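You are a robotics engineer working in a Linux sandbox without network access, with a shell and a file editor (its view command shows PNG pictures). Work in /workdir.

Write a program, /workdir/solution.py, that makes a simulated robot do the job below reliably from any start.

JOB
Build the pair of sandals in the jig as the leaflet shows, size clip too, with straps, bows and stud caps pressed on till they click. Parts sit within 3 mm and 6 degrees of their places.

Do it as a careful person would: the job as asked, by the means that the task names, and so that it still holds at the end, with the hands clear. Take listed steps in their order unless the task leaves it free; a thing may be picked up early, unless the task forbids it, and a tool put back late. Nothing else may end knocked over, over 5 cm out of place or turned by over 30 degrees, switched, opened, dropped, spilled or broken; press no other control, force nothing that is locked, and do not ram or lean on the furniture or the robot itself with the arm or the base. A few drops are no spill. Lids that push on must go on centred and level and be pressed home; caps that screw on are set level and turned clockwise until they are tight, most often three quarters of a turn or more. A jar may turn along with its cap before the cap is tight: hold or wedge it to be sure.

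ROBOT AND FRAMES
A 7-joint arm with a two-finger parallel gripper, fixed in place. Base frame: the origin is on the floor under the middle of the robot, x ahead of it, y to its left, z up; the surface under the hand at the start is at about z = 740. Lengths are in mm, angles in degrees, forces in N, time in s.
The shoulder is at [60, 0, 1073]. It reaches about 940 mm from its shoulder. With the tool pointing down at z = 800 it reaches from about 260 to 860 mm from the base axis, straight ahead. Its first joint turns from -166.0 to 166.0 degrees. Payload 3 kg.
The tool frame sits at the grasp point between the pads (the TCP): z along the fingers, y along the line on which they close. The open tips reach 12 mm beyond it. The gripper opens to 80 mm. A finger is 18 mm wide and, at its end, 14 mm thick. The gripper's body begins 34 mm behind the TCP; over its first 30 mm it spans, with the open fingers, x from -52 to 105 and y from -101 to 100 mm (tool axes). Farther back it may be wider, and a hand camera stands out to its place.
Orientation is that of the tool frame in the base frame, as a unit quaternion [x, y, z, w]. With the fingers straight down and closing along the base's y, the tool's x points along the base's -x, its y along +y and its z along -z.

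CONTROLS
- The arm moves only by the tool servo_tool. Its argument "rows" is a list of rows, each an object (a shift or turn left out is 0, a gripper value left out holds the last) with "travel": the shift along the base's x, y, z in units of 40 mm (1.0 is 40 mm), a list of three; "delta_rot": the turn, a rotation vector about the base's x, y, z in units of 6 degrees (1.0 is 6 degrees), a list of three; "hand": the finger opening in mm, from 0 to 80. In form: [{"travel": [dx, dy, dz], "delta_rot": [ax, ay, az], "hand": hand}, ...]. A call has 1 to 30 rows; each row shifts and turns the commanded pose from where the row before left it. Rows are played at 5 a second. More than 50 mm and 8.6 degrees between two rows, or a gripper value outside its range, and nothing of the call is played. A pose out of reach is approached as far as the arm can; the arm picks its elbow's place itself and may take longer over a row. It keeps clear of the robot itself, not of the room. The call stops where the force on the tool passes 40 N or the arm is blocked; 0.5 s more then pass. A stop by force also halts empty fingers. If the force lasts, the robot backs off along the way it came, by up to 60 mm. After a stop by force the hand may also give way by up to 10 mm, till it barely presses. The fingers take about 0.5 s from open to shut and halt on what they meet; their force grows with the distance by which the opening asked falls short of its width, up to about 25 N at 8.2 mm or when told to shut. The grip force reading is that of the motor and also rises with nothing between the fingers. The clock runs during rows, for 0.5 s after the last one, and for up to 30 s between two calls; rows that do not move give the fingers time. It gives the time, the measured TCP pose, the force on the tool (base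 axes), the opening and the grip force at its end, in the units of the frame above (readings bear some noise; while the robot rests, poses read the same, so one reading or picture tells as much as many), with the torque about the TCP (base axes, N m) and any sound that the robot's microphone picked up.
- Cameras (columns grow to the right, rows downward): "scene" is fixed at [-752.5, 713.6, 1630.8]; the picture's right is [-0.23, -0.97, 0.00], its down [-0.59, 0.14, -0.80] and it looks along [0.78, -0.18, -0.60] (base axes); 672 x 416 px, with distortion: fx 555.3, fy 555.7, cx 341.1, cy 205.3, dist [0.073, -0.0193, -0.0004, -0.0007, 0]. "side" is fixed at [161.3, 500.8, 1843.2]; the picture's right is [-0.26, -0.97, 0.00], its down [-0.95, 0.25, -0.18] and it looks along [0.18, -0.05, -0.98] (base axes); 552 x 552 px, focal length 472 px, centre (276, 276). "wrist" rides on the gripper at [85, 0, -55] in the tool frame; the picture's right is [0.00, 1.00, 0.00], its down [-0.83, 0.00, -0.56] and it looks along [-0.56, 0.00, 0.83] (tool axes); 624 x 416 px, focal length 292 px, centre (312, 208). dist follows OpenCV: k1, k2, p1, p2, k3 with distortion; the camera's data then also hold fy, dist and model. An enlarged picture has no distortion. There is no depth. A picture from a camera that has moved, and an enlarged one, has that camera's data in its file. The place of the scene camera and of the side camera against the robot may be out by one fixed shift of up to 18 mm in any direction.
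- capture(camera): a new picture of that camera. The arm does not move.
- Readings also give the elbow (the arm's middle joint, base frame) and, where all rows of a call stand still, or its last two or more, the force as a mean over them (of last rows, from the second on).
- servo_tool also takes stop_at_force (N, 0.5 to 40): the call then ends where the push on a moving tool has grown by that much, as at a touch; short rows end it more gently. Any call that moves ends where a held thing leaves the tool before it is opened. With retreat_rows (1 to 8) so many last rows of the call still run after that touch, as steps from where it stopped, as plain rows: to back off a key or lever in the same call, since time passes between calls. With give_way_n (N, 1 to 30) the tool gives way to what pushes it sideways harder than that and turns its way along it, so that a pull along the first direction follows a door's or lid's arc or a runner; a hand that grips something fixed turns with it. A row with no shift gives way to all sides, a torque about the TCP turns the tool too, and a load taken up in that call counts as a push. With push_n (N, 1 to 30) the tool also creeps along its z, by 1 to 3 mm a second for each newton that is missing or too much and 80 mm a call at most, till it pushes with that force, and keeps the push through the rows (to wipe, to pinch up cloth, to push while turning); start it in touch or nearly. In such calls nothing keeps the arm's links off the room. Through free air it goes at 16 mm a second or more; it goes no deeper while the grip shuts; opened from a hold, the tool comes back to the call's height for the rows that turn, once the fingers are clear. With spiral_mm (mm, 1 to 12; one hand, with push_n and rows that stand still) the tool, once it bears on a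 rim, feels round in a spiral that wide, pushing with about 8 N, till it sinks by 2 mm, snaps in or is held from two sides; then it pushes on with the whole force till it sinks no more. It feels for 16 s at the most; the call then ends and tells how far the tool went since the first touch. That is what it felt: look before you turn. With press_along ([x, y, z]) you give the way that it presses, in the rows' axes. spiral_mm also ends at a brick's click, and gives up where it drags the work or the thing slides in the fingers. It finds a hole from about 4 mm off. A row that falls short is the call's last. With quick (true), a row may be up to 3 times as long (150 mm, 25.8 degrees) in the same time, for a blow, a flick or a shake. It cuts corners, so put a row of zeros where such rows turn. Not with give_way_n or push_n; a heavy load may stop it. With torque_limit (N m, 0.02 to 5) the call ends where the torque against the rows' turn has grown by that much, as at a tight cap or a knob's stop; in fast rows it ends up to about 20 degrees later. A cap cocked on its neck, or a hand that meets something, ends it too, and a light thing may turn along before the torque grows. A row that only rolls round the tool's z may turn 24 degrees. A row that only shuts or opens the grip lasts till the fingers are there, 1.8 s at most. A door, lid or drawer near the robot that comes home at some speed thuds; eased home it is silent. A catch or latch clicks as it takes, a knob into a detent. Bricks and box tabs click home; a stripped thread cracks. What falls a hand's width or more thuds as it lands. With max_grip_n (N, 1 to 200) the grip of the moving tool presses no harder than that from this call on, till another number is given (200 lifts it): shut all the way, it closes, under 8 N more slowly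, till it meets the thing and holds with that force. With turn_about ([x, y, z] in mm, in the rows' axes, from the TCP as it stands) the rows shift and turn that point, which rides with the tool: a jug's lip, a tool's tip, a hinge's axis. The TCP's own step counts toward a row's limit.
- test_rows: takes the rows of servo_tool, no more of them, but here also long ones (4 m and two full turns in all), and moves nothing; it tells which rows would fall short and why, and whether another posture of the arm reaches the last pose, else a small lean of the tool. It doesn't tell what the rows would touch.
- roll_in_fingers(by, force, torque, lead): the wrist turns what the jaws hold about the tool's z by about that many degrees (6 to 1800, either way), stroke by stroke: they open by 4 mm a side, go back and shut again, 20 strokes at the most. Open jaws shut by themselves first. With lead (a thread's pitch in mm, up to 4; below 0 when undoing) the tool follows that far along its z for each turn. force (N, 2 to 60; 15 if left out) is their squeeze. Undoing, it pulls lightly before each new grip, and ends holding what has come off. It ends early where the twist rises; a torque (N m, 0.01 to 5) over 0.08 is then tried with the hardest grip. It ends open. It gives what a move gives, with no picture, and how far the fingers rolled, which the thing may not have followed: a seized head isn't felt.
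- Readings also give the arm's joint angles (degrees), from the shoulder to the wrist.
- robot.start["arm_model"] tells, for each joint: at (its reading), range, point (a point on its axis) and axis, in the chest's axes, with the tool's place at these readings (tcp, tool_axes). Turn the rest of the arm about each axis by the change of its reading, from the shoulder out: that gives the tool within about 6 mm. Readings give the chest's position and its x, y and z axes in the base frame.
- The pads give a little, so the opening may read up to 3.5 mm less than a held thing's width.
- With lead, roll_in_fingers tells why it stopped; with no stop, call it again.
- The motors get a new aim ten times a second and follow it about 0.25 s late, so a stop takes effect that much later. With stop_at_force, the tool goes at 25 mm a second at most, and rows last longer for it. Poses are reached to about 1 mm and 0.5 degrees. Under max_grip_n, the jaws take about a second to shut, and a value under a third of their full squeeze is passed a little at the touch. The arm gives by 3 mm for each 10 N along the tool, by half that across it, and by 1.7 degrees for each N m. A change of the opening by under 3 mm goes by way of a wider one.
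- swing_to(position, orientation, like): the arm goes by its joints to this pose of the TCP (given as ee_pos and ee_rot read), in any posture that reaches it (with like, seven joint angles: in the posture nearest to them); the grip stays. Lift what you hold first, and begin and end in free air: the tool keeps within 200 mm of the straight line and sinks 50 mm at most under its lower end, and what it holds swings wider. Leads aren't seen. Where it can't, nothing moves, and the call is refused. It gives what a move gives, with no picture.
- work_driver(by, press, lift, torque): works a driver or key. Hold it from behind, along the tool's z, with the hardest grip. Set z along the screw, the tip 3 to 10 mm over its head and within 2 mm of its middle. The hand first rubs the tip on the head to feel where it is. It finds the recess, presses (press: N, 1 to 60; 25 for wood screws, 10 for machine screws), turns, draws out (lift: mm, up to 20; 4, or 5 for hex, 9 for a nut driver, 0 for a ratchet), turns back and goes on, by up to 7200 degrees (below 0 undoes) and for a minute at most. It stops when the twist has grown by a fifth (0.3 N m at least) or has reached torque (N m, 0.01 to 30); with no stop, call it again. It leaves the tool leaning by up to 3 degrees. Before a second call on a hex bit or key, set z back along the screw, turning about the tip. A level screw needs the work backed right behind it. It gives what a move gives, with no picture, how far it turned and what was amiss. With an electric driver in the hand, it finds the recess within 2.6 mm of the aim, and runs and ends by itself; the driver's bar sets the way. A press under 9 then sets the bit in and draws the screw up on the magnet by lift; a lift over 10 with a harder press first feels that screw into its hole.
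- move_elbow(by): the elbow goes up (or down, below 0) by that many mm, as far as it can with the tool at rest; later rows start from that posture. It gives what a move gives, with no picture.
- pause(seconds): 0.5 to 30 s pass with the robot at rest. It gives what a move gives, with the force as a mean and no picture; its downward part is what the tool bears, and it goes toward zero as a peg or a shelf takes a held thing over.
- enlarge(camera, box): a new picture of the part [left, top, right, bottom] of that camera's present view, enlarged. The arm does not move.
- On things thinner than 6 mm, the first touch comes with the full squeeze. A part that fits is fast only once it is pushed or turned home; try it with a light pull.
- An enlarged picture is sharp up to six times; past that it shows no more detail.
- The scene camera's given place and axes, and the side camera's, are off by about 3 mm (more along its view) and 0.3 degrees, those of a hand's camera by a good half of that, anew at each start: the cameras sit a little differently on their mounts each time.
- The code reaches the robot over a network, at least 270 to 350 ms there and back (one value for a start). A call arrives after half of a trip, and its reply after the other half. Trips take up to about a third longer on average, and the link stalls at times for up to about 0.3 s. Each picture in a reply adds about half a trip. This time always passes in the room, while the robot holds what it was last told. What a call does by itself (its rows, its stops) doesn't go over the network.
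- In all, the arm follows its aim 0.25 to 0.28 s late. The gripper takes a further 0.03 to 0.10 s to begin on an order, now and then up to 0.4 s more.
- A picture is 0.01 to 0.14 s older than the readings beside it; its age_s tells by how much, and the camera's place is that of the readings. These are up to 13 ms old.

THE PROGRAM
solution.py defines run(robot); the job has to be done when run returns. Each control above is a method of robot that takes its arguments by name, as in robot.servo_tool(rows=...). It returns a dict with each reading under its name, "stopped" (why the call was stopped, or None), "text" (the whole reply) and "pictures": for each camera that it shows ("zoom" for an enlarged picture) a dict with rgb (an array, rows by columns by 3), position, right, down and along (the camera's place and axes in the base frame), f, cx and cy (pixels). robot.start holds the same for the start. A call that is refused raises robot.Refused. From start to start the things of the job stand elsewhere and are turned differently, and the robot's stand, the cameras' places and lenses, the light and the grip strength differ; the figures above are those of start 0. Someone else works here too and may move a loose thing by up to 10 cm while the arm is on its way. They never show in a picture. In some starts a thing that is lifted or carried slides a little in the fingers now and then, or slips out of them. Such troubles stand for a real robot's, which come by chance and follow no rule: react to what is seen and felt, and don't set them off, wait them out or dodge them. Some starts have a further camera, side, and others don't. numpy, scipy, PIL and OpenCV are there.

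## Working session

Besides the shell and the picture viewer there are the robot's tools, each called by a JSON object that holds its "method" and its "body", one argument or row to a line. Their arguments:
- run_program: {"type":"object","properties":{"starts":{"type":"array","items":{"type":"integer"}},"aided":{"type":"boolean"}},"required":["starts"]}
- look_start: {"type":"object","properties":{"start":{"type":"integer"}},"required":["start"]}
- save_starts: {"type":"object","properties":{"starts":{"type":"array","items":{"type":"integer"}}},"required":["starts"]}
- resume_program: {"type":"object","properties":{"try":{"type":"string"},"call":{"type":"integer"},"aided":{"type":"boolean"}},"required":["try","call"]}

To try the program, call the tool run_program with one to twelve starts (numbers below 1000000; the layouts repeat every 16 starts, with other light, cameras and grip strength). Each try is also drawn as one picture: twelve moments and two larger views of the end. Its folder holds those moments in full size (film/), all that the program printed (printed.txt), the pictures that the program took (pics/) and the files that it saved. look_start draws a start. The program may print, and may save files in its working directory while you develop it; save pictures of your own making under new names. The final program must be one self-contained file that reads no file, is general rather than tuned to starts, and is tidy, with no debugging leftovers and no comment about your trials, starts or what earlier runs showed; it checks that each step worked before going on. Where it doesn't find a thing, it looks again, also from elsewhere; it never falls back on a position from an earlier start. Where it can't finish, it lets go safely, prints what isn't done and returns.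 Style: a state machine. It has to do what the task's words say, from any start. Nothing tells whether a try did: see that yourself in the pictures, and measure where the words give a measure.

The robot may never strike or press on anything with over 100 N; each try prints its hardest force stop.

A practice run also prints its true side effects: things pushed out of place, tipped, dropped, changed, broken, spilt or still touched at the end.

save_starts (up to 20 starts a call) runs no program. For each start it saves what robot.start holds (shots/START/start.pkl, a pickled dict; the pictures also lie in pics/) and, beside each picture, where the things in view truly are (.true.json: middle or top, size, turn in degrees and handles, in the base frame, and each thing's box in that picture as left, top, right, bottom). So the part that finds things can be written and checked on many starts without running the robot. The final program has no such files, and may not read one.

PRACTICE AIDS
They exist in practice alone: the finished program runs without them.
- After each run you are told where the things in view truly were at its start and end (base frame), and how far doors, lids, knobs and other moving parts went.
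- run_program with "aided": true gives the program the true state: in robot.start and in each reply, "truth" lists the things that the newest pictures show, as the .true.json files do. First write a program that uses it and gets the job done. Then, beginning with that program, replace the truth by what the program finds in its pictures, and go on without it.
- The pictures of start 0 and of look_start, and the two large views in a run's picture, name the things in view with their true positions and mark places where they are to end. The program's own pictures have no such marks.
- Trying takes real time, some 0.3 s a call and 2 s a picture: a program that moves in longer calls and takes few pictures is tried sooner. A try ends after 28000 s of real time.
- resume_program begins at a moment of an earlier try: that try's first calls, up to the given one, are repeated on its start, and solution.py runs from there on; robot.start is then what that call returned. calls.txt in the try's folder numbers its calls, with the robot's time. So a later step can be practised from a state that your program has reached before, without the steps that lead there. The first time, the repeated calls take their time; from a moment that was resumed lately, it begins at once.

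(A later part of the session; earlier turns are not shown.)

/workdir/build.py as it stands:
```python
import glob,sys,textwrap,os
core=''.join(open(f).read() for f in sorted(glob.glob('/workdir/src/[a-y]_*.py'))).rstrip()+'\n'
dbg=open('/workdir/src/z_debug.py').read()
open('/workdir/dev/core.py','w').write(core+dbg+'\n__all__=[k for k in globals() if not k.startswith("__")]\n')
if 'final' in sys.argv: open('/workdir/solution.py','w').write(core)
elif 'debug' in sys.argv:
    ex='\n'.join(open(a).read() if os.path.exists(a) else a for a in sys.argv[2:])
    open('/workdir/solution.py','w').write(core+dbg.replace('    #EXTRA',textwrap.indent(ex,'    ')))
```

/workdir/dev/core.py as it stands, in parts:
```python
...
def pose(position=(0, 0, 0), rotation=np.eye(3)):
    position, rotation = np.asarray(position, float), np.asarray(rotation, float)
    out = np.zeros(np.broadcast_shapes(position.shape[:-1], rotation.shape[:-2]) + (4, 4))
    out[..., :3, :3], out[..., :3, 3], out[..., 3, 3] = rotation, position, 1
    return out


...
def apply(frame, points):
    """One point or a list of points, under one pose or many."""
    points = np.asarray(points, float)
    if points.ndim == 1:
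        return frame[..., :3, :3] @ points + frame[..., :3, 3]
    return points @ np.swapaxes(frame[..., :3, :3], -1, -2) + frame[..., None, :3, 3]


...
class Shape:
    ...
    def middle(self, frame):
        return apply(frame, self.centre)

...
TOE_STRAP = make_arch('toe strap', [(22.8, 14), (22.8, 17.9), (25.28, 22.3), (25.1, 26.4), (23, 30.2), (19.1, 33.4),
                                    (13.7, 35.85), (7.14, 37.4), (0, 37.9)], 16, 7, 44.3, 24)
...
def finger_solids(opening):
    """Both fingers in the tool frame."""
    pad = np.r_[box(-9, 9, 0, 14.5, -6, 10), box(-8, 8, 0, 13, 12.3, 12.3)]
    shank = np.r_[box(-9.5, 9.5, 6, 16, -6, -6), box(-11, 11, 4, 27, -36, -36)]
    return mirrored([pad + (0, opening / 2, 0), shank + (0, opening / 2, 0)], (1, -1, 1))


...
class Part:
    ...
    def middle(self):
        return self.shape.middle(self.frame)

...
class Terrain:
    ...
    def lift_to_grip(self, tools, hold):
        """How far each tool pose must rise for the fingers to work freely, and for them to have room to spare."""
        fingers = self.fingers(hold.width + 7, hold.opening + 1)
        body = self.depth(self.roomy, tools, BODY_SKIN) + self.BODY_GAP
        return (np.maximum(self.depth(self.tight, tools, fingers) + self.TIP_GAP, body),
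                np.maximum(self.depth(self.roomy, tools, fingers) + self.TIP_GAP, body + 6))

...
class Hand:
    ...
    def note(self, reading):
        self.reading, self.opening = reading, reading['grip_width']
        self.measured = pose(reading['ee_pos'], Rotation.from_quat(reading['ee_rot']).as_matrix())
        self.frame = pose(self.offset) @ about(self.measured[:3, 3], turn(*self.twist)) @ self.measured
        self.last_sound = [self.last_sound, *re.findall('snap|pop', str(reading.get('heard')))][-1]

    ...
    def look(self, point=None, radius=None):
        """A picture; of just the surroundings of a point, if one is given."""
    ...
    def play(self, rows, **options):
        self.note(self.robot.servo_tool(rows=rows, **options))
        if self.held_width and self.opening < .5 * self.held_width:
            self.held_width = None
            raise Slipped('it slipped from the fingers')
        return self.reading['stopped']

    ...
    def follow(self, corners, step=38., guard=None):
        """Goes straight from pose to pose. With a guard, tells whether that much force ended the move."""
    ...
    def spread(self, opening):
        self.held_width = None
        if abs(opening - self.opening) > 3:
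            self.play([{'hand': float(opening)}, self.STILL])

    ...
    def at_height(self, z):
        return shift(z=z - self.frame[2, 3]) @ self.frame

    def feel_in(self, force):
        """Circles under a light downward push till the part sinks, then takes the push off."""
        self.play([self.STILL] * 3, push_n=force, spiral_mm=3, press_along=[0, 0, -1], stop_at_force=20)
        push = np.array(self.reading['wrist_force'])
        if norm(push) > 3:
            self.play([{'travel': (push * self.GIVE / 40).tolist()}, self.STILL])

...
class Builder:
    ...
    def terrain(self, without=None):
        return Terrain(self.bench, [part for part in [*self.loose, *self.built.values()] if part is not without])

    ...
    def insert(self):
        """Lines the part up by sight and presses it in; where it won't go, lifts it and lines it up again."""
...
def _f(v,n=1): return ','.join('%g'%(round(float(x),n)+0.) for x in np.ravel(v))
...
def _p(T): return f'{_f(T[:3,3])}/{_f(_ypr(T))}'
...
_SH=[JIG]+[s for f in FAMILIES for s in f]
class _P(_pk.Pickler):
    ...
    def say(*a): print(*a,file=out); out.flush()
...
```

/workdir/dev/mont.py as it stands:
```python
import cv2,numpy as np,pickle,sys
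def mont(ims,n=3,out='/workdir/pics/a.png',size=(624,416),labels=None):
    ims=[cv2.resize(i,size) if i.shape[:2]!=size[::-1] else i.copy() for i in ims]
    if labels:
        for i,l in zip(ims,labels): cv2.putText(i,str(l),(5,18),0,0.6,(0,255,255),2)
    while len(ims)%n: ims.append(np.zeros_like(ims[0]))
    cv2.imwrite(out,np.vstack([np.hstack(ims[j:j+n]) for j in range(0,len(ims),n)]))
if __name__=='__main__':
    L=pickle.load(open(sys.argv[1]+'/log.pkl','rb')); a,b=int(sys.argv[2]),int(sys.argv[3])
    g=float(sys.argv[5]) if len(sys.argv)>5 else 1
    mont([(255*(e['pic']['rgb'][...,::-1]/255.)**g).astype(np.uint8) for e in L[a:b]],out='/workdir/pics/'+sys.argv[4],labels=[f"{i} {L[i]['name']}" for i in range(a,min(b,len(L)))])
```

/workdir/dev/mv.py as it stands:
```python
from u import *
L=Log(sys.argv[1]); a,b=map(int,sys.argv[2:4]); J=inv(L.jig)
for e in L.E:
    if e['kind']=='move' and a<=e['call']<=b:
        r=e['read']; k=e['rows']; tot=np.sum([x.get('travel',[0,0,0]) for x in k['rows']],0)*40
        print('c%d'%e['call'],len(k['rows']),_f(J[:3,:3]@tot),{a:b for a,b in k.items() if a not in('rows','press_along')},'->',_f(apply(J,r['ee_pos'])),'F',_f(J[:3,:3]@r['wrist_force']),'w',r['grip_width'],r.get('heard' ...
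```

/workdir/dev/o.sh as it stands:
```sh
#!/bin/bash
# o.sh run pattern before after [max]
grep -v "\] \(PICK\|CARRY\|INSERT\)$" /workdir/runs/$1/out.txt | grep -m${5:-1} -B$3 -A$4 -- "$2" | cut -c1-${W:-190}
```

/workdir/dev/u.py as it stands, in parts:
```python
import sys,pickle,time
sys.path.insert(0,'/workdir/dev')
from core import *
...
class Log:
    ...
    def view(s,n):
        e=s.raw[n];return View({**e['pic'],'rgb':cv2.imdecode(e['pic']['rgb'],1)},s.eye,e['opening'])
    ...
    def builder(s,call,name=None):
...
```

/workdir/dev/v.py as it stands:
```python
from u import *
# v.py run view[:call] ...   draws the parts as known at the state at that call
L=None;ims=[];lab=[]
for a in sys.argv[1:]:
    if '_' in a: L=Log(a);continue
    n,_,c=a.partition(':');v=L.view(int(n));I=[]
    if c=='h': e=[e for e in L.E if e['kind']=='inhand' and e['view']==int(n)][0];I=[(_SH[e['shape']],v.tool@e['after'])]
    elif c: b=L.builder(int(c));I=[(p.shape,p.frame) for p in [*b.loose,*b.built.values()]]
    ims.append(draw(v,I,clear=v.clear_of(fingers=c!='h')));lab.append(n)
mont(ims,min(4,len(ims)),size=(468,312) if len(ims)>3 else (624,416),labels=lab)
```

```bash
cd /workdir; sed -i "s/(r\['stopped'\] or '')\[:60\],'t',r\['clock'\]/'STOP'*bool(r['stopped']),'M',_f(J[:3,:3]@r['ft_torque'],2),'t',r['clock']/" dev/mv.py; python3 dev/mv.py 017_start16 603 614; echo; python3 dev/mv.py 017_start19 638 646; echo; python3 dev/mv.py 017_start30 547 555; echo;  python3 dev/mv.py 017_start19 302 312
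```

```text
c603 2 -1.4,0,-8 {} -> 47.4,-2,96.6 F 0.1,-0.2,0.1 w 13.1   M 0,0,0.02 t 1038.5
c604 2 0.7,0.7,0 {} -> 47.5,-0.6,96.7 F 0.2,0.6,0.5 w 13.1   M 0.04,-0.04,-0.03 t 1039.8
c605 2 0.7,-0.7,0 {} -> 49.1,-0.7,96.5 F -0.1,0.2,0.7 w 13.1   M 0.01,-0.04,0.01 t 1041.0
c606 14 0,0,-12 {'stop_at_force': 6} -> 48.4,-0.9,88.6 F -0.1,-0.1,0.6 w 13.1 snap, pop STOP M 0.05,0.02,0 t 1044.3
c607 9 0,0,-7 {'stop_at_force': 12} -> 48.4,-0.6,88.6 F 0.2,-0.2,0.8 w 13.1  STOP M -0.01,0.01,-0.01 t 1046.9
c608 5 0,0,12 {'stop_at_force': 14} -> 48.9,-1.5,99.8 F 0.3,0.1,-0.5 w 13.1   M 0.01,0.01,-0.03 t 1048.7
c610 2 0,0,-3 {} -> 48.1,-2,97.5 F -0.1,0.6,0.7 w 13.1   M -0.04,-0.04,-0.02 t 1050.5
c611 2 0.7,0.7,-1 {} -> 49.4,-1.3,96.4 F 0.1,0,-0.2 w 13.1   M -0.01,0.04,-0.01 t 1051.7
c612 2 -0.7,-0.7,0 {} -> 49.3,-1.3,96.4 F -0.9,0.9,0.5 w 13.1   M -0.01,-0.01,0 t 1053.0
c613 14 0,0,-12 {'stop_at_force': 6} -> 48.1,-0.8,88.8 F -0.1,-0.3,0 w 13.1  STOP M 0.01,-0.01,-0.02 t 1056.3
c614 9 0,0,-7 {'stop_at_force': 12} -> 48.5,-1.5,88.5 F -0.8,-0.1,0.8 w 13.1  STOP M 0.02,0.01,0.01 t 1058.5

c638 2 -0.7,0.7,-8 {} -> -51.4,0.5,95 F 0.1,-0.3,0.5 w 13.1   M -0.04,-0.01,-0.02 t 1113.2
c639 2 1.4,0,0 {} -> -50.1,0.8,94.9 F 0.4,0.2,0 w 13.1   M 0.01,-0.01,-0.01 t 1114.4
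c640 14 0,0,-12 {'stop_at_force': 6} -> -50.5,2.2,87.4 F 0.5,0.1,1.2 w 13.1 snap, pop STOP M 0.01,-0.03,-0.01 t 1117.6
c641 9 0,0,-8 {'stop_at_force': 12} -> -50.7,3.2,87.4 F 0.5,-0.5,0.5 w 13.1  STOP M -0.01,-0.01,-0.01 t 1120.3
c642 5 0,0,12 {'stop_at_force': 14} -> -50.5,3.8,99.1 F -0.6,-0.1,0 w 13.1   M -0.04,0.02,0.01 t 1122.1
c644 2 0.7,-3.5,-4 {} -> -49.2,1.3,96.2 F -0.3,1.3,0.8 w 13.1   M 0.06,0.01,-0.01 t 1123.8
c645 2 -0.7,-0.7,-1 {} -> -49.8,-0.5,94.9 F 0.6,1.3,-0.5 w 13.1   M 0.09,-0.01,0.01 t 1125.0
c646 2 0,1.4,0 {} -> -50.6,-0.3,94 F -0.4,1.1,-0.1 w 13.1   M 0.02,-0.02,-0.06 t 1126.2

c547 2 -1.4,1.4,-8 {} -> 47.5,32.9,82.5 F 0.6,-0.1,-0.5 w 31.2   M 0,0.06,0.03 t 955.2
c548 2 0.7,-0.7,1 {} -> 48.7,32.5,83.7 F 0.9,-0.6,0.2 w 31.2   M 0.03,0.03,0 t 956.5
c549 14 0,0,-13 {'stop_at_force': 6} -> 48,32.8,75.6 F 0.1,-0.1,2.3 w 31.2 snap, pop STOP M -0.03,-0.04,-0.04 t 959.8
c550 9 0,0,-8 {'stop_at_force': 12} -> 47.6,33.4,75.5 F -0.1,-0.2,1.3 w 31.2  STOP M -0.01,-0.07,-0.03 t 962.2
c551 5 0,0,12 {'stop_at_force': 14} -> 48,33.5,87.3 F -0.9,0.7,-0.3 w 31.2   M 0.01,0.01,0 t 964.0
c553 2 0.7,-0.7,-4 {} -> 48.6,32.4,83.9 F 0.3,1,-0.3 w 31.2   M 0.05,-0.01,0.05 t 965.9
c554 14 0,0,-13 {'stop_at_force': 6} -> 48.2,32.8,75.8 F 0,-0.6,2.1 w 31.2  STOP M 0.03,-0.03,-0.05 t 969.3
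c555 9 0,0,-8 {'stop_at_force': 12} -> 48.7,32.9,75.8 F -0.4,0.8,1.9 w 31.2  STOP M 0,-0.04,0.02 t 971.6

c302 2 0,1.4,-8 {} -> -47.8,33.8,68.1 F -0.6,-0.1,-0.1 w 52.7   M -0.03,0.03,-0.01 t 528.0
c303 23 0,0,-22 {'stop_at_force': 6} -> -47.2,35,50.4 F -0.1,-0.4,0.7 w 52.7  STOP M -0.02,0.05,-0.02 t 533.4
c304 9 0,0,-7 {'stop_at_force': 12} -> -47.4,34.8,50.4 F 0.6,-1.1,1.9 w 52.7  STOP M -0.01,0,0.02 t 535.8
c305 9 0,0,22 {'stop_at_force': 14} -> -47.2,34.4,72.4 F 1.1,0.4,0.2 w 52.7   M 0.04,0.02,0 t 538.4
c307 2 -0.7,-0.7,-4 {} -> -48.5,33.5,67.8 F -0.3,-0.7,0.2 w 52.7   M 0.03,-0.03,-0.01 t 540.2
c308 23 0,0,-22 {'stop_at_force': 6} -> -48.3,34.1,50.3 F -0.4,-0.5,0.7 w 52.7  STOP M -0.01,0,-0.02 t 545.3
c309 9 0,0,-7 {'stop_at_force': 12} -> -48.4,34.5,51.1 F -0.6,-1.5,2.7 w 52.7  STOP M 0,-0.01,0.01 t 547.9
c310 8 0,0,21 {'stop_at_force': 14} -> -47.6,33.5,70.1 F 0.6,-0.2,0.3 w 52.7   M 0.01,0,0.06 t 550.3
c312 2 0,1.4,-2 {} -> -48.3,35.9,68.9 F 0.2,0.2,-0.3 w 52.7   M 0.02,0.01,-0.01 t 552.1
```

```bash
cd /workdir; W=170 dev/o.sh 017_start19 "c204 v63" 3 58; python3 dev/v.py 017_start16 166 167 170 017_start19 177 180 93 017_start30 162 165
```

```text
(no output)
```

View /workdir/pics/a.png

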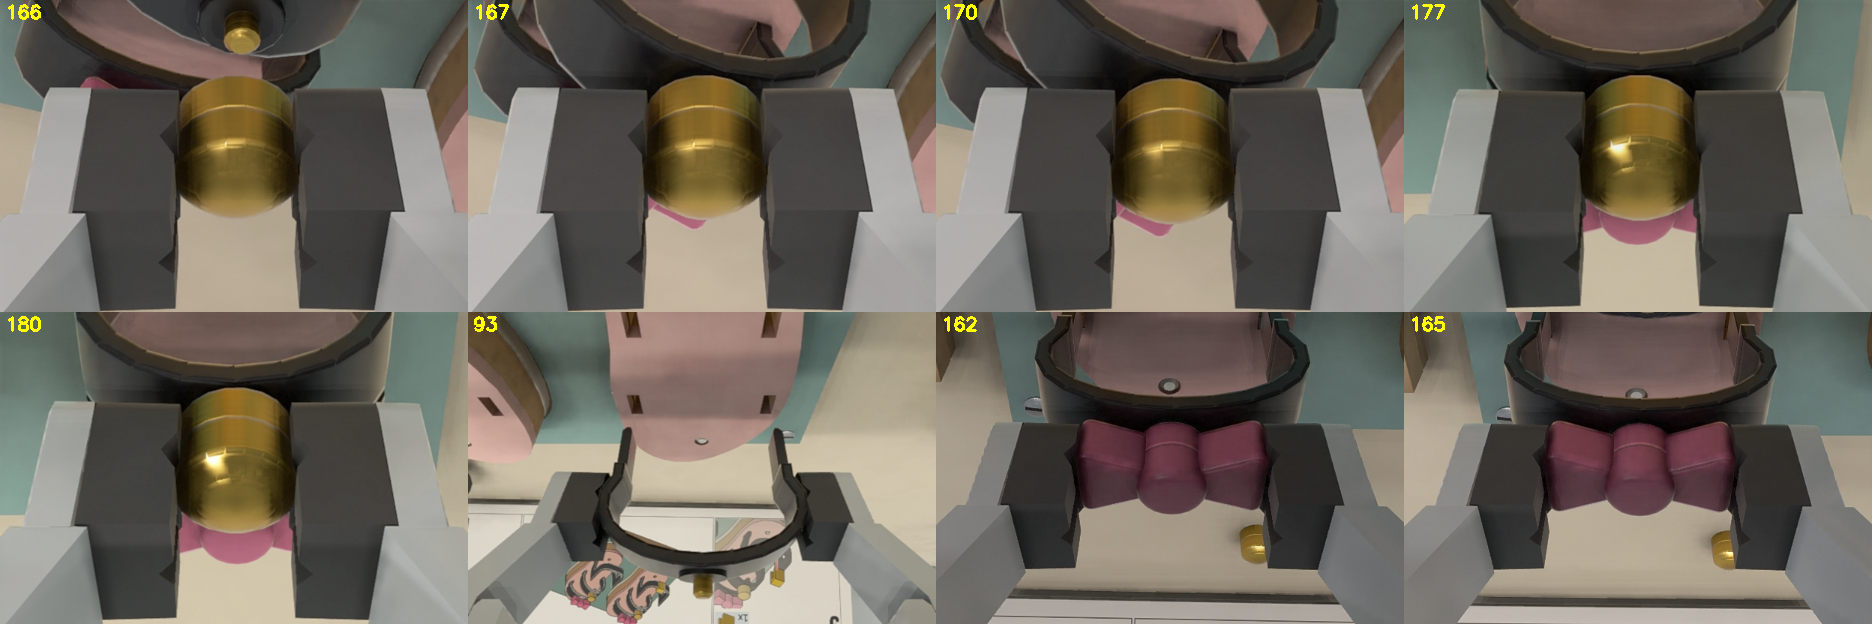

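```bash
cd /workdir; W=150 dev/o.sh 017_start19 "fingers met" 12 46 | grep -v "grip cost\|VERIFY"; cat > dev/x2.py <<'E'
RESUME=('017_start16',601)
def EXPERIMENT(b,robot):
    hand,step=b.hand,b.step; J=b.bench.to_jig
    def st(t): r=hand.reading; say(t,_f(apply(J,r['ee_pos'])),'F',_f(J[:3,:3]@r.get('mean force',r['wrist_force'])) if not isinstance(r.get('mean force'),str) else r['mean force'],r.get('heard') or '')
    hand.note(robot.start); z=hand.frame[2,3]; st('start')
    for f in (3,5,8,12,16):
        hand.play([hand.STILL]*8,push_n=f,press_along=[0,0,-1]); st(f'push {f}')
    hand.follow([hand.at_height(z+22)],3); st('up')
    hand.follow([hand.at_height(z-4)],1,guard=4); st('down')
    if hand.frame[2,3]>z+2: hand.feel_in(5); st('spiral')
    hand.spread(24); st('open'); hand.play([hand.STILL]*5); st('wait')
    hand.follow([hand.at_height(z-14)],1,guard=4); st('tips on strap')
    hand.follow([hand.at_height(z-16)],1,guard=8); st('tips on strap')
    hand.look(hand.frame[:3,3],40)
E
python3 build.py debug dev/x2.py
```

```text
  press True  aim 0.2,-0.1,19.8/-0.1,0.1,-0.2 end 1.8,0.2,-0.1/-0.1,0.1,-0.3
  seen midsR 0.87 1.4,1.1,0.1/0,0,0.2
[c166 v52] LOCATE left footbed | footbed try 0 208s
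  -> footL 354.1,-76.6,20.4/1.4,0,-0.1  footL:0.93 footR:0.81 
  press True  aim 0.1,-0.5,8.7/0.4,0,0.2 end 0.7,-0.9,0/0.3,-0.1,0.2
  seen footL 0.86 1.2,-1.2,0/0.1,0,-0.1
[c198 v60] LOCATE right footbed | footbed try 0 242s
  -> footR -361.5,-143,19.2/2.4,0,-0.1  footL:0.78 footR:0.89 
!! pick: the fingers met something
[c212 v64] RECOVER
[c213 v64] SURVEY
  footR(-362,-146,22) heel(141,149,8)t49 toe (236,146,23) toe (-122,158,22) heel(-213,84,8)t49 inst(-282,34,34) inst(269,82,34) bow(15,-192,6) bow(83,
[c234 v74] LOCATE right footbed | footbed try 2 280s
  -> footR -361.3,-142.9,19.3/2.4,0,-0.1  footL:0.78 footR:0.90 
    c261 spiral [-0.4, -1.0, -0.3] it sank and bears again, or is held fr F -0.7,0.4,0.4 w 49.1
  press True  aim -1.3,-0.2,8.6/0.1,-0.1,-0.1 end 0.2,-0.7,0.1/1.1,0.3,-0.4
  seen footR 0.89 1.3,0.3,-0.2/0,0,0.2
[c268 v82] LOCATE left toe strap | bow try 0 337s
  -> bow 83,-171.6,0/7.8,0,0  bow:0.85 
[c274 v85] LOCATE left toe strap | stud cap try 1 343s
  -> stud -57.7,-145.6,0.2/54.6,-0.1,0  stud:0.85 size:0.44 TRUTH d=-20.9,-38,-0.3 yaw -149.0 tilt 0
[c280 v88] LOCATE left toe strap | toe strap try 2 349s
  -> toe  -121.6,157.7,-0.4/20.2,0,0  toe :0.66 inst:0.19 heel:0.07 
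  press False  aim 0,0,18/0.1,-0.1,0.2 end -0.4,-0.9,0.3/0.1,-0.1,0.2
  press False  aim 0.6,0.3,17.7/0.1,0,0.4 end 0.6,-0.7,1/0,0,-0.2
    c315 spiral [-0.4, 0.0, -0.5] it sank and bears again, or is held fr F 0.5,1.4,1.1 w 52.7
  press False  aim -0.6,-1.7,17.8/0,0.1,0.3 end 0,-1,0.8/0,0.1,0.3
    c321 spiral [0.0, 1.3, -13.5] it sank and bears again, or is held fr F 0.2,0.3,1.9 w 52.7
  press False  aim -0.1,1.3,18.6/0,0,0.2 end 1.2,0.4,0.3/0,0,0.2
[c323 v97] LAY_DOWN
  seen footL 0.90 0.3,-1.4,-0.2/0.1,-0.1,-0.2
[c337 v101] LOCATE left toe strap | toe strap try 3 476s
  -> toe  235.9,146.4,0.5/-145.3,-0.1,0.1  toe :0.80 inst:0.03 heel:0.09 
  v105 in hand 0.69/0.81 moved -0.3,0.1,0.1/-0.2,3.4,-0.3 w 15.4 
  v106 in hand 0.78/0.82 moved 0.3,0,-0.1/0.1,-3.2,0.1 w 15.4 
  press True snap aim 0.7,0.2,18.3/0,-0.2,-0.3 end 0,1,0.2/0.1,-0.2,-0.2
  seen footL 0.90 0.3,-1,0.1/0,0,-0.5 | toe  0.76 -0.4,-0.4,-0.1/-1.1,0.5,0.3
[c370 v109] LOCATE right toe strap | toe strap try 0 513s
  -> toe  -432.7,-213.7,-0.8/104.9,-0.1,-0.1  toe :0.75 inst:0.14 heel:0.09 
  press True snap aim 0.3,0.1,18/0.1,0,-0.3 end 0.2,0.2,0.2/0.1,0,-0.3
  seen footR 0.87 1.3,-0.4,0.1/0,0,-0.1 | toe  0.73 -0.1,0,0.1/-1.1,0.3,0.1
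[c402 v117] LOCATE left instep strap | instep strap try 0 558s
  -> inst -282.3,33.9,5.1/0.2,0.1,-0.1  toe :0.27 inst:0.59 heel:0.13 
  press True snap aim 1.2,-0.4,17.8/0,-0.1,-0.1 end 0,-0.9,0.3/0.2,0,-0.1
  seen footL 0.86 0.5,-0.4,-0.1/0.1,0,-0.6 | inst 0.67 -0.1,0.1,0.1/-0.4,-0.1,-0.4
```

{"method": "resume_program", "body": {
  "try": "017_start16",
  "call": 606,
  "aided": true
}}

```text
start 16: the program ran to its end; ended at 1072 s after 12 calls; force stops 1, the hardest at 40 N; side effects: sandal instep r is still touched; picture: runs/018_start16/film.png
truly, at the start (base frame, mm): rubber outsole middle [377.0, 278.0, 772.0], turned -51.0 degrees; cork midsole middle [43.0, 601.0, 766.0], turned -44.0 degrees; pink footbed middle [490.0, 138.0, 762.0], turned -51.0 degrees; rubber outsole middle [107.0, 539.0, 772.0], turned -44.0 degrees; cork midsole middle [434.0, 208.0, 766.0], turned -51.0 degrees; pink footbed middle [-23.0, 664.0, 762.0], turned -44.0 degrees; size clip middle [171.0, 356.0, 747.0], turned 12.0 degrees; heel strap middle [341.0, 639.0, 748.0], turned 24.0 degrees; instep strap middle [165.0, 698.0, 774.0], turned -45.0 degrees; toe strap middle [280.0, 817.0, 762.0], turned -109.0 degrees; pink bow middle [-26.0, 514.0, 745.0], turned -176.0 degrees; gold stud cap middle [-103.0, 587.0, 746.0], turned -131.0 degrees; heel strap middle [703.0, 394.0, 748.0], turned -115.0 degrees; instep strap middle [525.0, 337.0, 774.0], turned -45.0 degrees; toe strap middle [533.0, 435.0, 762.0], turned -71.0 degrees; pink bow middle [460.0, 513.0, 745.0], turned -60.0 degrees
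truly, at the end (base frame, mm): rubber outsole middle [262.0, 501.0, 764.0], turned -45.0 degrees; cork midsole middle [262.0, 501.0, 765.0], turned -45.0 degrees; pink footbed middle [262.0, 501.0, 773.0], turned -45.0 degrees; rubber outsole middle [331.0, 432.0, 764.0], turned -45.0 degrees; cork midsole middle [332.0, 432.0, 765.0], turned -45.0 degrees; pink footbed middle [332.0, 432.0, 773.0], turned -45.0 degrees; size clip middle [171.0, 356.0, 747.0], turned 12.0 degrees; heel strap middle [222.0, 462.0, 788.0], turned -46.0 degrees; instep strap middle [260.0, 499.0, 790.0], turned -45.0 degrees; toe strap middle [356.0, 457.0, 784.0], turned -45.0 degrees; pink bow middle [356.0, 457.0, 808.0], turned 133.0 degrees; gold stud cap middle [330.0, 431.0, 821.0], turned -141.0 degrees; heel strap middle [293.0, 393.0, 788.0], turned -45.0 degrees; instep strap middle [330.0, 431.0, 790.0], turned -45.0 degrees; toe strap middle [287.0, 525.0, 784.0], turned -46.0 degrees; pink bow middle [287.0, 525.0, 808.0], turned -46.0 degrees
```

```bash
cd /workdir; cut -c1-200 runs/018_start16/out.txt
```

```text
start 48.5,-1.1,88.6 F 0.1,-0.2,0.8 snap, pop
push 3 48.4,-0.9,88.6 F 0.2,-0.6,3.1 
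push 5 48.4,-1,88.5 F 0.2,-0.5,4.8 
push 8 48.4,-0.5,88.5 F 0.4,-0.8,7.6 
push 12 48.4,-0.3,88.3 F 0.2,-0.6,11.6 
push 16 48.3,0.2,86.1 F 0.1,-1,14 
up 47.9,-2.3,104.1 F 0,-0.3,-0.3 
down 48.6,-1.3,85.7 F -0.6,0.4,0.4 
open 48.6,-1.3,85.7 F -0.1,-0.1,0.2 
wait 48.6,-1.3,85.8 F 0.3,-0.1,-0.3 
tips on strap 48.5,-1.5,83.4 F -0.4,-0.9,0.7 snap
tips on strap 48.8,-1.5,83.4 F -0.6,-0.5,1.5 
end 36s calls 613
```

```bash
cd /workdir; grep -A4 "c280 v88" runs/017_start19/out.txt; python3 - <<'E'
import sys;sys.path.insert(0,'/workdir/dev')
from u import *
L=Log('017_start19'); b=L.builder(300); J=inv(L.jig)
for e in L.E:
    if e['kind']=='move' and e['call'] in(303,304,308):
        r=e['read']; T=pose(b.hand.offset+r['ee_pos'],Rotation.from_quat(r['ee_rot']).as_matrix())
        print(_p(J@T),apply(J@T,np.vstack(finger_solids(52.7)))[:,2].min(), b.terrain().lift_to_grip(T[None],b.hold))
for n in (93,94,95): print([(t['name'],t['centre'],t['tilt'],t['yaw']) for t in L.raw[n]['truth'] if norm(np.subtract(t['centre'],(450,550,780)))<60])
b=L.builder(323); v=L.view(96); print(TOE_STRAP.middle(v.tool@b.in_hand)-b.hand.offset,_p(v.tool@b.in_hand))
E
python3 dev/v.py 017_start19 88:286 89:286 90:286 92:h 94:h 100 107 108
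```

```text
[c280 v88] LOCATE left toe strap | toe strap try 2 349s
  -> toe  -121.6,157.7,-0.4/20.2,0,0  toe :0.66 inst:0.19 heel:0.07 
[c286 v91] PICK
  grip cost 6 spin 90 pad 0,5 lean 15 strain 2  1s
[c297 v92] CARRY
-46.2,34.2,49.9/90.5,-0.1,164.5 35.87198181977438 (array([0.72]), array([0.73]))
-46.4,34,49.9/90.5,-0.1,164.5 35.87141941795013 (array([0.72]), array([0.73]))
-47.3,33.4,49.8/90,-0.1,164.5 35.74861774207901 (array([0.83]), array([0.85]))
[('rubber outsole', [440.0, 535.0, 764.0], 0, -45.0), ('cork midsole', [440.0, 535.0, 765.0], 0, -45.0), ('pink footbed', [440.0, 534.0, 773.0], 0, -45.0), ('toe strap', [463.0, 558.0, 811.0], 0, 134.0)]
[('rubber outsole', [440.0, 535.0, 764.0], 0, -45.0), ('cork midsole', [441.0, 535.0, 765.0], 0, -45.0), ('pink footbed', [441.0, 535.0, 773.0], 0, -45.0), ('toe strap', [465.0, 559.0, 807.0], 0, 135.0)]
[('rubber outsole', [440.0, 535.0, 764.0], 0, -45.0), ('cork midsole', [440.0, 535.0, 765.0], 0, -46.0), ('pink footbed', [440.0, 535.0, 773.0], 0, -46.0), ('toe strap', [464.0, 559.0, 804.0], 0, 134.0)]
[465.24 560.01 805.27] 465.4,558.7,782.6/135.1,0.2,-0.1
```

View /workdir/pics/a.png

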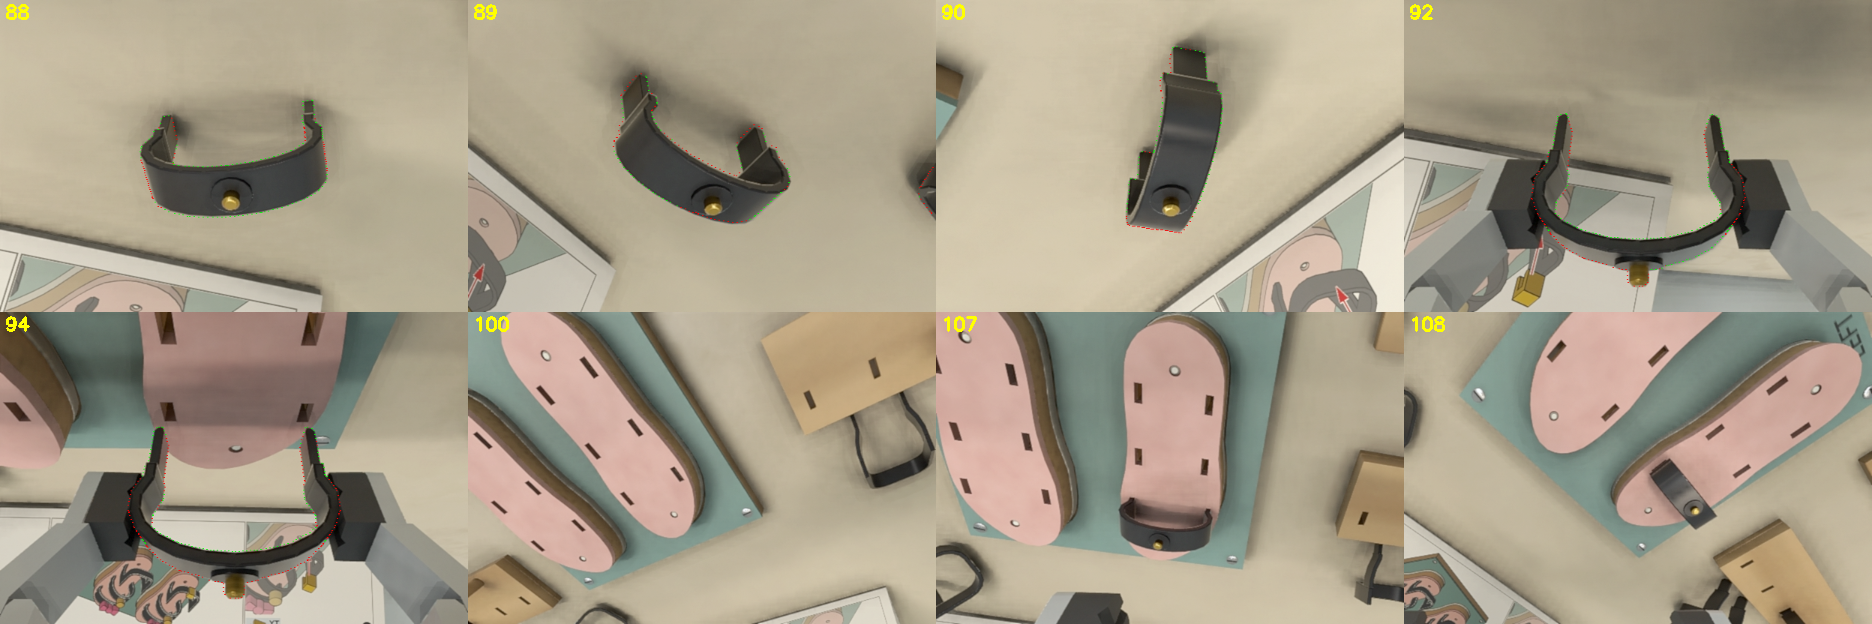

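```bash
cd /workdir; python3 - <<'E'
import sys;sys.path.insert(0,'/workdir/dev')
from u import *
from collections import Counter
C=Counter()
for d in sorted(glob.glob('/workdir/runs/017*')):
    L=Log(d.split('/')[-1])
    for k,e in enumerate(L.E):
        if e['kind']=='inhand': nm=_SH[e['shape']].name
        if e['kind']=='move' and e['read'].get('heard'): C[nm,e['read']['heard'],'spiral' if 'spiral_mm' in e['rows'] else e['rows'].get('stop_at_force')]+=1
print(sorted(C.items(),key=str))
E
cat > dev/x2.py <<'E'
RESUME=('017_start16',601)
def EXPERIMENT(b,robot):
    hand,step=b.hand,b.step; J=b.bench.to_jig; R=b.bench.jig[:3,:3]
    def st(t): r=hand.reading; say(t,_f(apply(J,r['ee_pos'])),'F',_f(J[:3,:3]@r.get('mean force',r['wrist_force'])),r.get('heard') or '','%.1f'%r['clock'])
    hand.note(robot.start); z=hand.frame[2,3]-8; st('start')
    hand.follow([hand.at_height(z-4)],1,guard=2); st('touch')
    for f in (3,4,6,8,10,12,13,3):
        hand.play([hand.STILL]*8,push_n=f,press_along=[0,0,-1]); st(f'push {f}')
    for d in ((0,1),(0,1),(0,1),(0,-3),(0,-1),(0,-1),(0,-1),(0,3),(1,0),(1,0),(1,0),(-3,0),(-1,0),(-1,0),(-1,0)):
        hand.play([{'travel':(R@(*d,0)/40).tolist()}]+[hand.STILL]*4); st(f'side {d}')
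        if hand.last_sound=='pop': break
E
python3 build.py debug dev/x2.py
```

```text
[(('bow', 'pop', 20), 1), (('bow', 'snap', 'spiral'), 1), (('bow', 'snap', 6), 14), (('bow', 'snap, pop', 6), 1), (('heel strap', 'snap', 'spiral'), 1), (('heel strap', 'snap', 6), 15), (('instep strap', 'pop', 6), 1), (('instep strap', 'snap', 'spiral'), 2), (('instep strap', 'snap', 6), 14), (('instep strap', 'thud', None), 1), (('instep strap', 'thud, thud', None), 1), (('size clip', 'thud', None), 1), (('stud cap', 'pop', 6), 1), (('stud cap', 'pop', None), 1), (('stud cap', 'pop, pop', None), 2), (('stud cap', 'snap', 20), 1), (('stud cap', 'snap', 6), 11), (('stud cap', 'snap, pop', 6), 2), (('toe strap', 'snap', 'spiral'), 3), (('toe strap', 'snap', 12), 1), (('toe strap', 'snap', 6), 12)]
```

{"method": "resume_program", "body": {
  "try": "017_start16",
  "call": 605
}}

```text
start 16: the program ran to its end; ended at 1065 s after 10 calls; force stops 1, the hardest at 40 N; side effects: sandal button l is still touched; picture: runs/019_start16/film.png
truly, at the start (base frame, mm): rubber outsole middle [377.0, 278.0, 772.0], turned -51.0 degrees; cork midsole middle [43.0, 601.0, 766.0], turned -44.0 degrees; pink footbed middle [490.0, 138.0, 762.0], turned -51.0 degrees; rubber outsole middle [107.0, 539.0, 772.0], turned -44.0 degrees; cork midsole middle [434.0, 208.0, 766.0], turned -51.0 degrees; pink footbed middle [-23.0, 664.0, 762.0], turned -44.0 degrees; size clip middle [171.0, 356.0, 747.0], turned 12.0 degrees; heel strap middle [341.0, 639.0, 748.0], turned 24.0 degrees; instep strap middle [165.0, 698.0, 774.0], turned -45.0 degrees; toe strap middle [280.0, 817.0, 762.0], turned -109.0 degrees; pink bow middle [-26.0, 514.0, 745.0], turned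 -176.0 degrees; gold stud cap middle [-103.0, 587.0, 746.0], turned -131.0 degrees; heel strap middle [703.0, 394.0, 748.0], turned -115.0 degrees; instep strap middle [525.0, 337.0, 774.0], turned -45.0 degrees; toe strap middle [533.0, 435.0, 762.0], turned -71.0 degrees; pink bow middle [460.0, 513.0, 745.0], turned -60.0 degrees
truly, at the end (base frame, mm): rubber outsole middle [262.0, 501.0, 764.0], turned -45.0 degrees; cork midsole middle [262.0, 501.0, 765.0], turned -45.0 degrees; pink footbed middle [262.0, 501.0, 773.0], turned -45.0 degrees; rubber outsole middle [332.0, 433.0, 764.0], turned -45.0 degrees; cork midsole middle [332.0, 432.0, 765.0], turned -45.0 degrees; pink footbed middle [332.0, 432.0, 773.0], turned -45.0 degrees; size clip middle [171.0, 356.0, 747.0], turned 12.0 degrees; heel strap middle [222.0, 462.0, 788.0], turned -46.0 degrees; instep strap middle [260.0, 499.0, 790.0], turned -45.0 degrees; toe strap middle [357.0, 457.0, 784.0], turned -45.0 degrees; pink bow middle [357.0, 457.0, 808.0], turned 133.0 degrees; gold stud cap middle [331.0, 431.0, 820.0], turned -141.0 degrees; heel strap middle [293.0, 393.0, 788.0], turned -45.0 degrees; instep strap middle [331.0, 431.0, 790.0], turned -45.0 degrees; toe strap middle [287.0, 525.0, 784.0], turned -46.0 degrees; pink bow middle [287.0, 525.0, 808.0], turned -46.0 degrees
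```

```bash
cd /workdir; cut -c1-200 runs/019_start16/out.txt
```

```text
start 49.2,-0.9,96.7 F 0,-0.1,0  1041.0
touch 48.8,-0.8,89.5 F 0.1,-0.4,-0.7 snap 1043.8
push 3 49.2,-1.2,88.8 F -1.3,-1.6,2.9  1046.3
push 4 49.1,-1.1,88.8 F -0.3,-1.2,4  1048.7
push 6 49.1,-1.1,88.8 F 0.1,-1.5,5.8  1051.2
push 8 49.1,-0.9,88.8 F 0.2,-2.4,8.1  1053.6
    c607 {'heard': 'pop'} F -1,0,10.8 w 13.3
push 10 49.2,-0.6,88.4 F -0.2,-1.6,9.4 pop 1056.0
push 12 49.4,-0.3,88.3 F -0.7,-1,11.9  1058.4
push 13 49.3,-0.2,88 F 0.3,-0.9,12.4  1060.9
push 3 49.3,-1.1,88.1 F 0.2,0.4,3.9  1063.3
side (0, 1) 49.3,-1,88.1 F -0.1,-0.3,3.1  1065.1
end 32s calls 611
```

```bash
cd /workdir; W=330 dev/o.sh 017_start16 "c648 v175" 0 26 | grep -v "^  seen"; python3 dev/mv.py 017_start16 693 734 | cut -c1-150 | head -8
```

```text
[c648 v175] LOCATE right instep strap | instep strap try 1 858s
!! The instep strap is not where it was seen.
  -> inst 49.4,-3.3,22/-0.4,0,0  toe :0.17 inst:0.22 heel:0.09 TRUTH d=-68.7,69.6,3.4 yaw -44.0 tilt 3
[c654 v178] SURVEY
  inst(108,-202,8)t92 size(-11,-167,7) stud(-409,-211,5) 
[c674 v188] LOCATE right instep strap | instep strap try 3 889s
  -> inst 131.3,-218.2,7/71.7,89.7,164  toe :0.09 inst:0.71 heel:0.16 
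  grip cost 10 spin 90 pad -1,10 lean 25 strain 4 VIA 1s
[c693 v192] LAY_DOWN
    test_rows row 5, 6, 7, 8, 9, 10, 11, 12, 13 (row 5: joint 2, 7 at its end (1 is at the shoulder); short by 28.0 mm and 19.0 degree
    test_rows row 5, 6, 7, 8, 9, 10, 11, 12, 13 (row 5: joint 2, 7 at its end (1 is at the shoulder); short by 28.0 mm and 19.0 degree
    test_rows row 5, 6, 7, 8, 9, 10, 11, 12, 13 (row 5: joint 2, 7 at its end (1 is at the shoulder); short by 19.0 mm and 20.0 degree
    test_rows row 5, 6, 7, 8, 9, 10, 11, 12, 13 (row 5: joint 2, 7 at its end (1 is at the shoulder); short by 19.0 mm and 20.0 degree
    test_rows row 4, 5, 6, 7, 8, 9, 10, 11, 12, 13 (row 4: joint 2, 7 at its end (1 is at the shoulder); short by 4.0 mm and 3.0 degre
    test_rows row 4, 5, 6, 7, 8, 9, 10, 11, 12, 13 (row 4: joint 2, 7 at its end (1 is at the shoulder); short by 4.0 mm and 3.0 degre
    test_rows row 4, 5, 6, 7, 8, 9, 10, 11, 12, 13 (row 4: joint 7 at its end (1 is at the shoulder); short by 2.0 mm and 3.0 degrees;
    test_rows row 4, 5, 6, 7, 8, 9, 10, 11, 12, 13 (row 4: joint 7 at its end (1 is at the shoulder); short by 2.0 mm and 3.0 degrees;
    test_rows row 4, 5, 6, 7, 8, 9, 10, 11, 12 (row 4: joint 7 at its end (1 is at the shoulder); short by 12.0 mm and 9.0 degrees; an
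    test_rows row 4, 5, 6, 7, 8, 9, 10, 11, 12 (row 4: joint 7 at its end (1 is at the shoulder); short by 12.0 mm and 9.0 degrees; an
    test_rows row 4, 5, 6, 7, 8, 9, 10, 11, 12 (row 4: joint 7 at its end (1 is at the shoulder); short by 10.0 mm and 9.0 degrees; an
    test_rows row 4, 5, 6, 7, 8, 9, 10, 11, 12 (row 4: joint 7 at its end (1 is at the shoulder); short by 10.0 mm and 9.0 degrees; an
    test_rows row 8, 9, 10, 11, 12, 13 (row 8: joint 2, 7 at its end (1 is at the shoulder); short by 15.0 mm and 3.0 degrees; another
    test_rows row 8, 9, 10, 11, 12, 13 (row 8: joint 2, 7 at its end (1 is at the shoulder); short by 15.0 mm and 3.0 degrees; another
    test_rows row 4, 5, 6, 7, 8, 9, 10, 11, 12 (row 4: joint 7 at its end (1 is at the shoulder); short by 7.0 mm and 10.0 degrees; an
    test_rows row 4, 5, 6, 7, 8, 9, 10, 11, 12 (row 4: joint 7 at its end (1 is at the shoulder); short by 7.0 mm and 10.0 degrees; an
    test_rows row 4, 5, 6, 7, 8, 9, 10, 11 (row 4: joint 7 at its end (1 is at the shoulder); short by 20.0 mm and 14.0 degrees; anoth
    test_rows row 4, 5, 6, 7, 8, 9, 10, 11 (row 4: joint 7 at its end (1 is at the shoulder); short by 20.0 mm and 14.0 degrees; anoth
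c693 7 0,0,16 {'stop_at_force': 14} -> 104.4,-197.3,32 F 0.4,-0.9,0.3 w 44.8   M 0,0.04,-0.02 t 1193.9
c731 30 -0.7,-0.7,201 {} -> 103.1,-199.7,232.1 F -0.9,-0.2,0.1 w 44.8   M 0.01,0.01,0.05 t 1214.4
c732 29 0.7,0.7,-220 {} -> 103.8,-200.5,320.1 F -0.3,-0.1,-0.6 w 44.8  STOP M 0.01,0.03,-0.02 t 1218.3
c733 2 0,0,0 {} -> 103.7,-200.3,320.1 F 0.2,0.1,0.6 w 44.8   M -0.04,-0.02,0.02 t 1219.6
c734 8 -3.6,-14.8,37 {'stop_at_force': 20} -> 100.8,-215.6,357.7 F 0.3,-0.1,-0.8 w 44.8   M 0.01,-0.02,0 t 1222.3
```

```bash
cd /workdir; python3 - <<'E'
import sys;sys.path.insert(0,'/workdir/dev')
from u import *
for d in sorted(glob.glob('/workdir/runs/017*')):
    L=Log(d.split('/')[-1]); M=[e for e in L.E if e['kind']=='move' and e['call']<690]
    Q=np.array([e['read']['joint angles'] for e in M]); print(d[-7:],min(e['read']['elbow'][2] for e in M),_f(Q.min(0),0),'|',_f(Q.max(0),0),open(d+'/out.txt').read().count('test_rows'),open(d+'/out.txt').read().count('out of reach'))
E
W=140; export W; dev/o.sh 017_start18 "not in its" 4 6; dev/o.sh 017_start18 "fingers met" 3 0;  dev/o.sh 017_start21 "fingers met" 3 0; dev/o.sh 017_start19 "fingers met" 3 0; dev/o.sh 017_start21 "not in its" 6 6; dev/o.sh 017_start23 "not in its" 4 6; grep "seen.*L " runs/017_start23/out.txt | cut -c1-50
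```

```text
start16 1104.5 -7,-35,-16,49,-88,14,-190 | 93,70,63,161,22,108,90 1402 39
start17 1076.1 -23,-21,-23,40,-46,2,-179 | 60,77,32,162,31,115,74 0 0
start18 1023.8 -4,-12,-19,37,-62,-1,-209 | 77,88,51,152,38,114,83 0 0
start19 1060.7 -20,-33,-8,39,-52,18,-164 | 84,80,40,147,15,118,82 0 0
start20 1051.5 10,-21,-17,42,-46,17,-135 | 85,81,32,150,24,116,78 0 0
start21 1018.4 -17,-13,-11,36,-80,-1,-160 | 73,87,50,153,20,116,103 0 0
start23 1075.6 -64,-31,-1,43,-87,17,-152 | 65,80,66,152,18,114,105 0 0
start30 1114.5 20,-26,-18,49,-49,-1,-165 | 109,69,47,168,28,115,80 0 0
  grip cost 5 spin 90 pad 0,10 lean 0 strain 0  1s
  v33 in hand 0.75/0.84 moved 1.8,-0.1,0.2/-0.2,-0.5,0.1 w 49.0 
  press True  aim -0.3,-0.3,7.1/-0.2,-0.2,0.4 end 0.1,0,0.6/-0.1,-0.2,0.4
[c94 v34] VERIFY
!! The right outsole is not in its place.
  seen outsR 0.81 -0.5,1.3,1.5/0.7,0,0.6
[c99 v36] LOCATE right outsole | outsole try 1 150s
  -> outsR 47.7,3.9,13.6/0.7,0.6,0.2  outsL:0.53 outsR:0.80 
  grip cost 5 spin 90 pad 0,10 lean 1 strain 0  0s
  press True  aim 0.5,0.1,6.8/-0.2,0,0 end 0.5,0,0.3/-0.1,-0.1,0
[c124 v42] VERIFY
  grip cost 19 spin 0 pad -4,9 lean 40 strain 3  1s
    c622 {'the forearm leant on somethi': '', 'heard': 'pop', 'hardest press of base, trunk': '43 N', 'stopped in row 6': 'the arm was block
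    c623 {'the forearm leant on somethi': '', 'hardest press of base, trunk': '43 N', 'stopped in row 16': 'the arm was blocked (forearm on 
!! pick: the fingers met something
[c162 v52] LOCATE left footbed | footbed try 0 223s
  -> footL 366.4,-82.5,20.4/-0.1,-0.1,0  footL:0.85 footR:0.75 
  grip cost 6 spin 90 pad 0,9 lean 0 strain 0  1s
!! pick: the fingers met something
[c198 v60] LOCATE right footbed | footbed try 0 242s
  -> footR -361.5,-143,19.2/2.4,0,-0.1  footL:0.78 footR:0.89 
  grip cost 5 spin 90 pad 0,10 lean 0 strain 0  1s
!! pick: the fingers met something
  -> size -9,115.2,-0.2/93.2,-0.3,0.1  stud:0.40 size:0.64 
  grip cost 8 spin 0 pad 0,6 lean 10 strain 0  1s
  v178 in hand 0.71/0.79 moved -3.7,-0.3,2/0,-0.1,0 w 10.3 TRUTH d=-2.6,-2.1,2.9 yaw -131.0 tilt 0
  v179 in hand 0.71/0.87 moved 0.1,0,0.1/0.1,0,0 w 10.3 TRUTH d=1.5,-2.3,3.1 yaw -45.0 tilt 0
  press True  aim 0.7,-0.3,14/-0.2,0,-0.1 end 0.7,-1.1,-2.4/-0.2,0,-0.1
[c644 v180] VERIFY
!! The left size clip is not in its place.
  seen footL 0.78 0.9,-1.5,0.3/0.1,-0.1,-0.1 | size 0.63 2,-0.7,0.2/-0.6,-0.8,0.6
[c649 v182] VERIFY
  seen footR 0.78 1.5,-1.5,0.1/0.1,-0.1,-0.7 | stud 0.84 0.1,0.3,0.2/-0.1,0.3,-0.2
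[c653 v184] LOCATE left size clip | size clip try 1 829s
  -> size -44,-77.9,63.2/-179.4,0.1,0  stud:0.34 size:0.56 
  grip cost 7 spin 0 pad 0,4 lean 5 strain 1  1s
  -> outsL 168.8,-73.7,19.8/-1.1,0,0  outsL:0.68 outsR:0.43 
  grip cost 6 spin 90 pad -1,11 lean 5 strain 0  1s
  press True  aim 0.1,0.4,6.7/0,-0.2,0.2 end -0.8,1.6,-0.1/0,0,0.1
[c66 v27] VERIFY
!! The left outsole is not in its place.
  seen outsL 0.76 -0.7,2.2,-1.1/0.3,-0.1,0.3
[c71 v29] LOCATE left outsole | outsole try 2 125s
  -> outsL -47.4,4,12.2/0.4,0.1,0  outsL:0.67 outsR:0.43 
  grip cost 6 spin 90 pad 0,10 lean 0 strain 0  1s
[c91 v33] VERIFY
  seen outsL 0.69 1,1.2,0.5/-0.1,0,0.3
  seen outsL 0.76 -0.7,2.2,-1.1/0.3,-0.1,0.3
  seen outsL 0.69 1,1.2,0.5/-0.1,0,0.3
  seen midsL 0.71 -0.7,2.1,-1.3/0.1,-0.1,0
  seen footL 0.69 1.6,0.9,-1.4/0.3,-0.1,-0.1
  seen footL 0.68 1.2,0.5,-1.5/0.2,0,-0.1 | toe  0
  seen footL 0.67 1.4,0.4,-1.4/0,-0.1,0 | inst 0.4
  seen footL 0.62 1.1,0.3,-1.4/-0.4,-0.1,-0.2 | he
  seen footL 0.65 1.1,-0.2,-1.5/-0.4,-0.1,-0.1 | b
  seen footL 0.68 1.4,0,-1.3/-0.4,-0.1,0 | stud 0.
  seen footL 0.49 0.7,-1.2,2/0.3,-0.7,-1.9 | stud 
  seen footL 0.40 2.6,-0.2,1.8/0.1,-0.4,-4 | stud 
```

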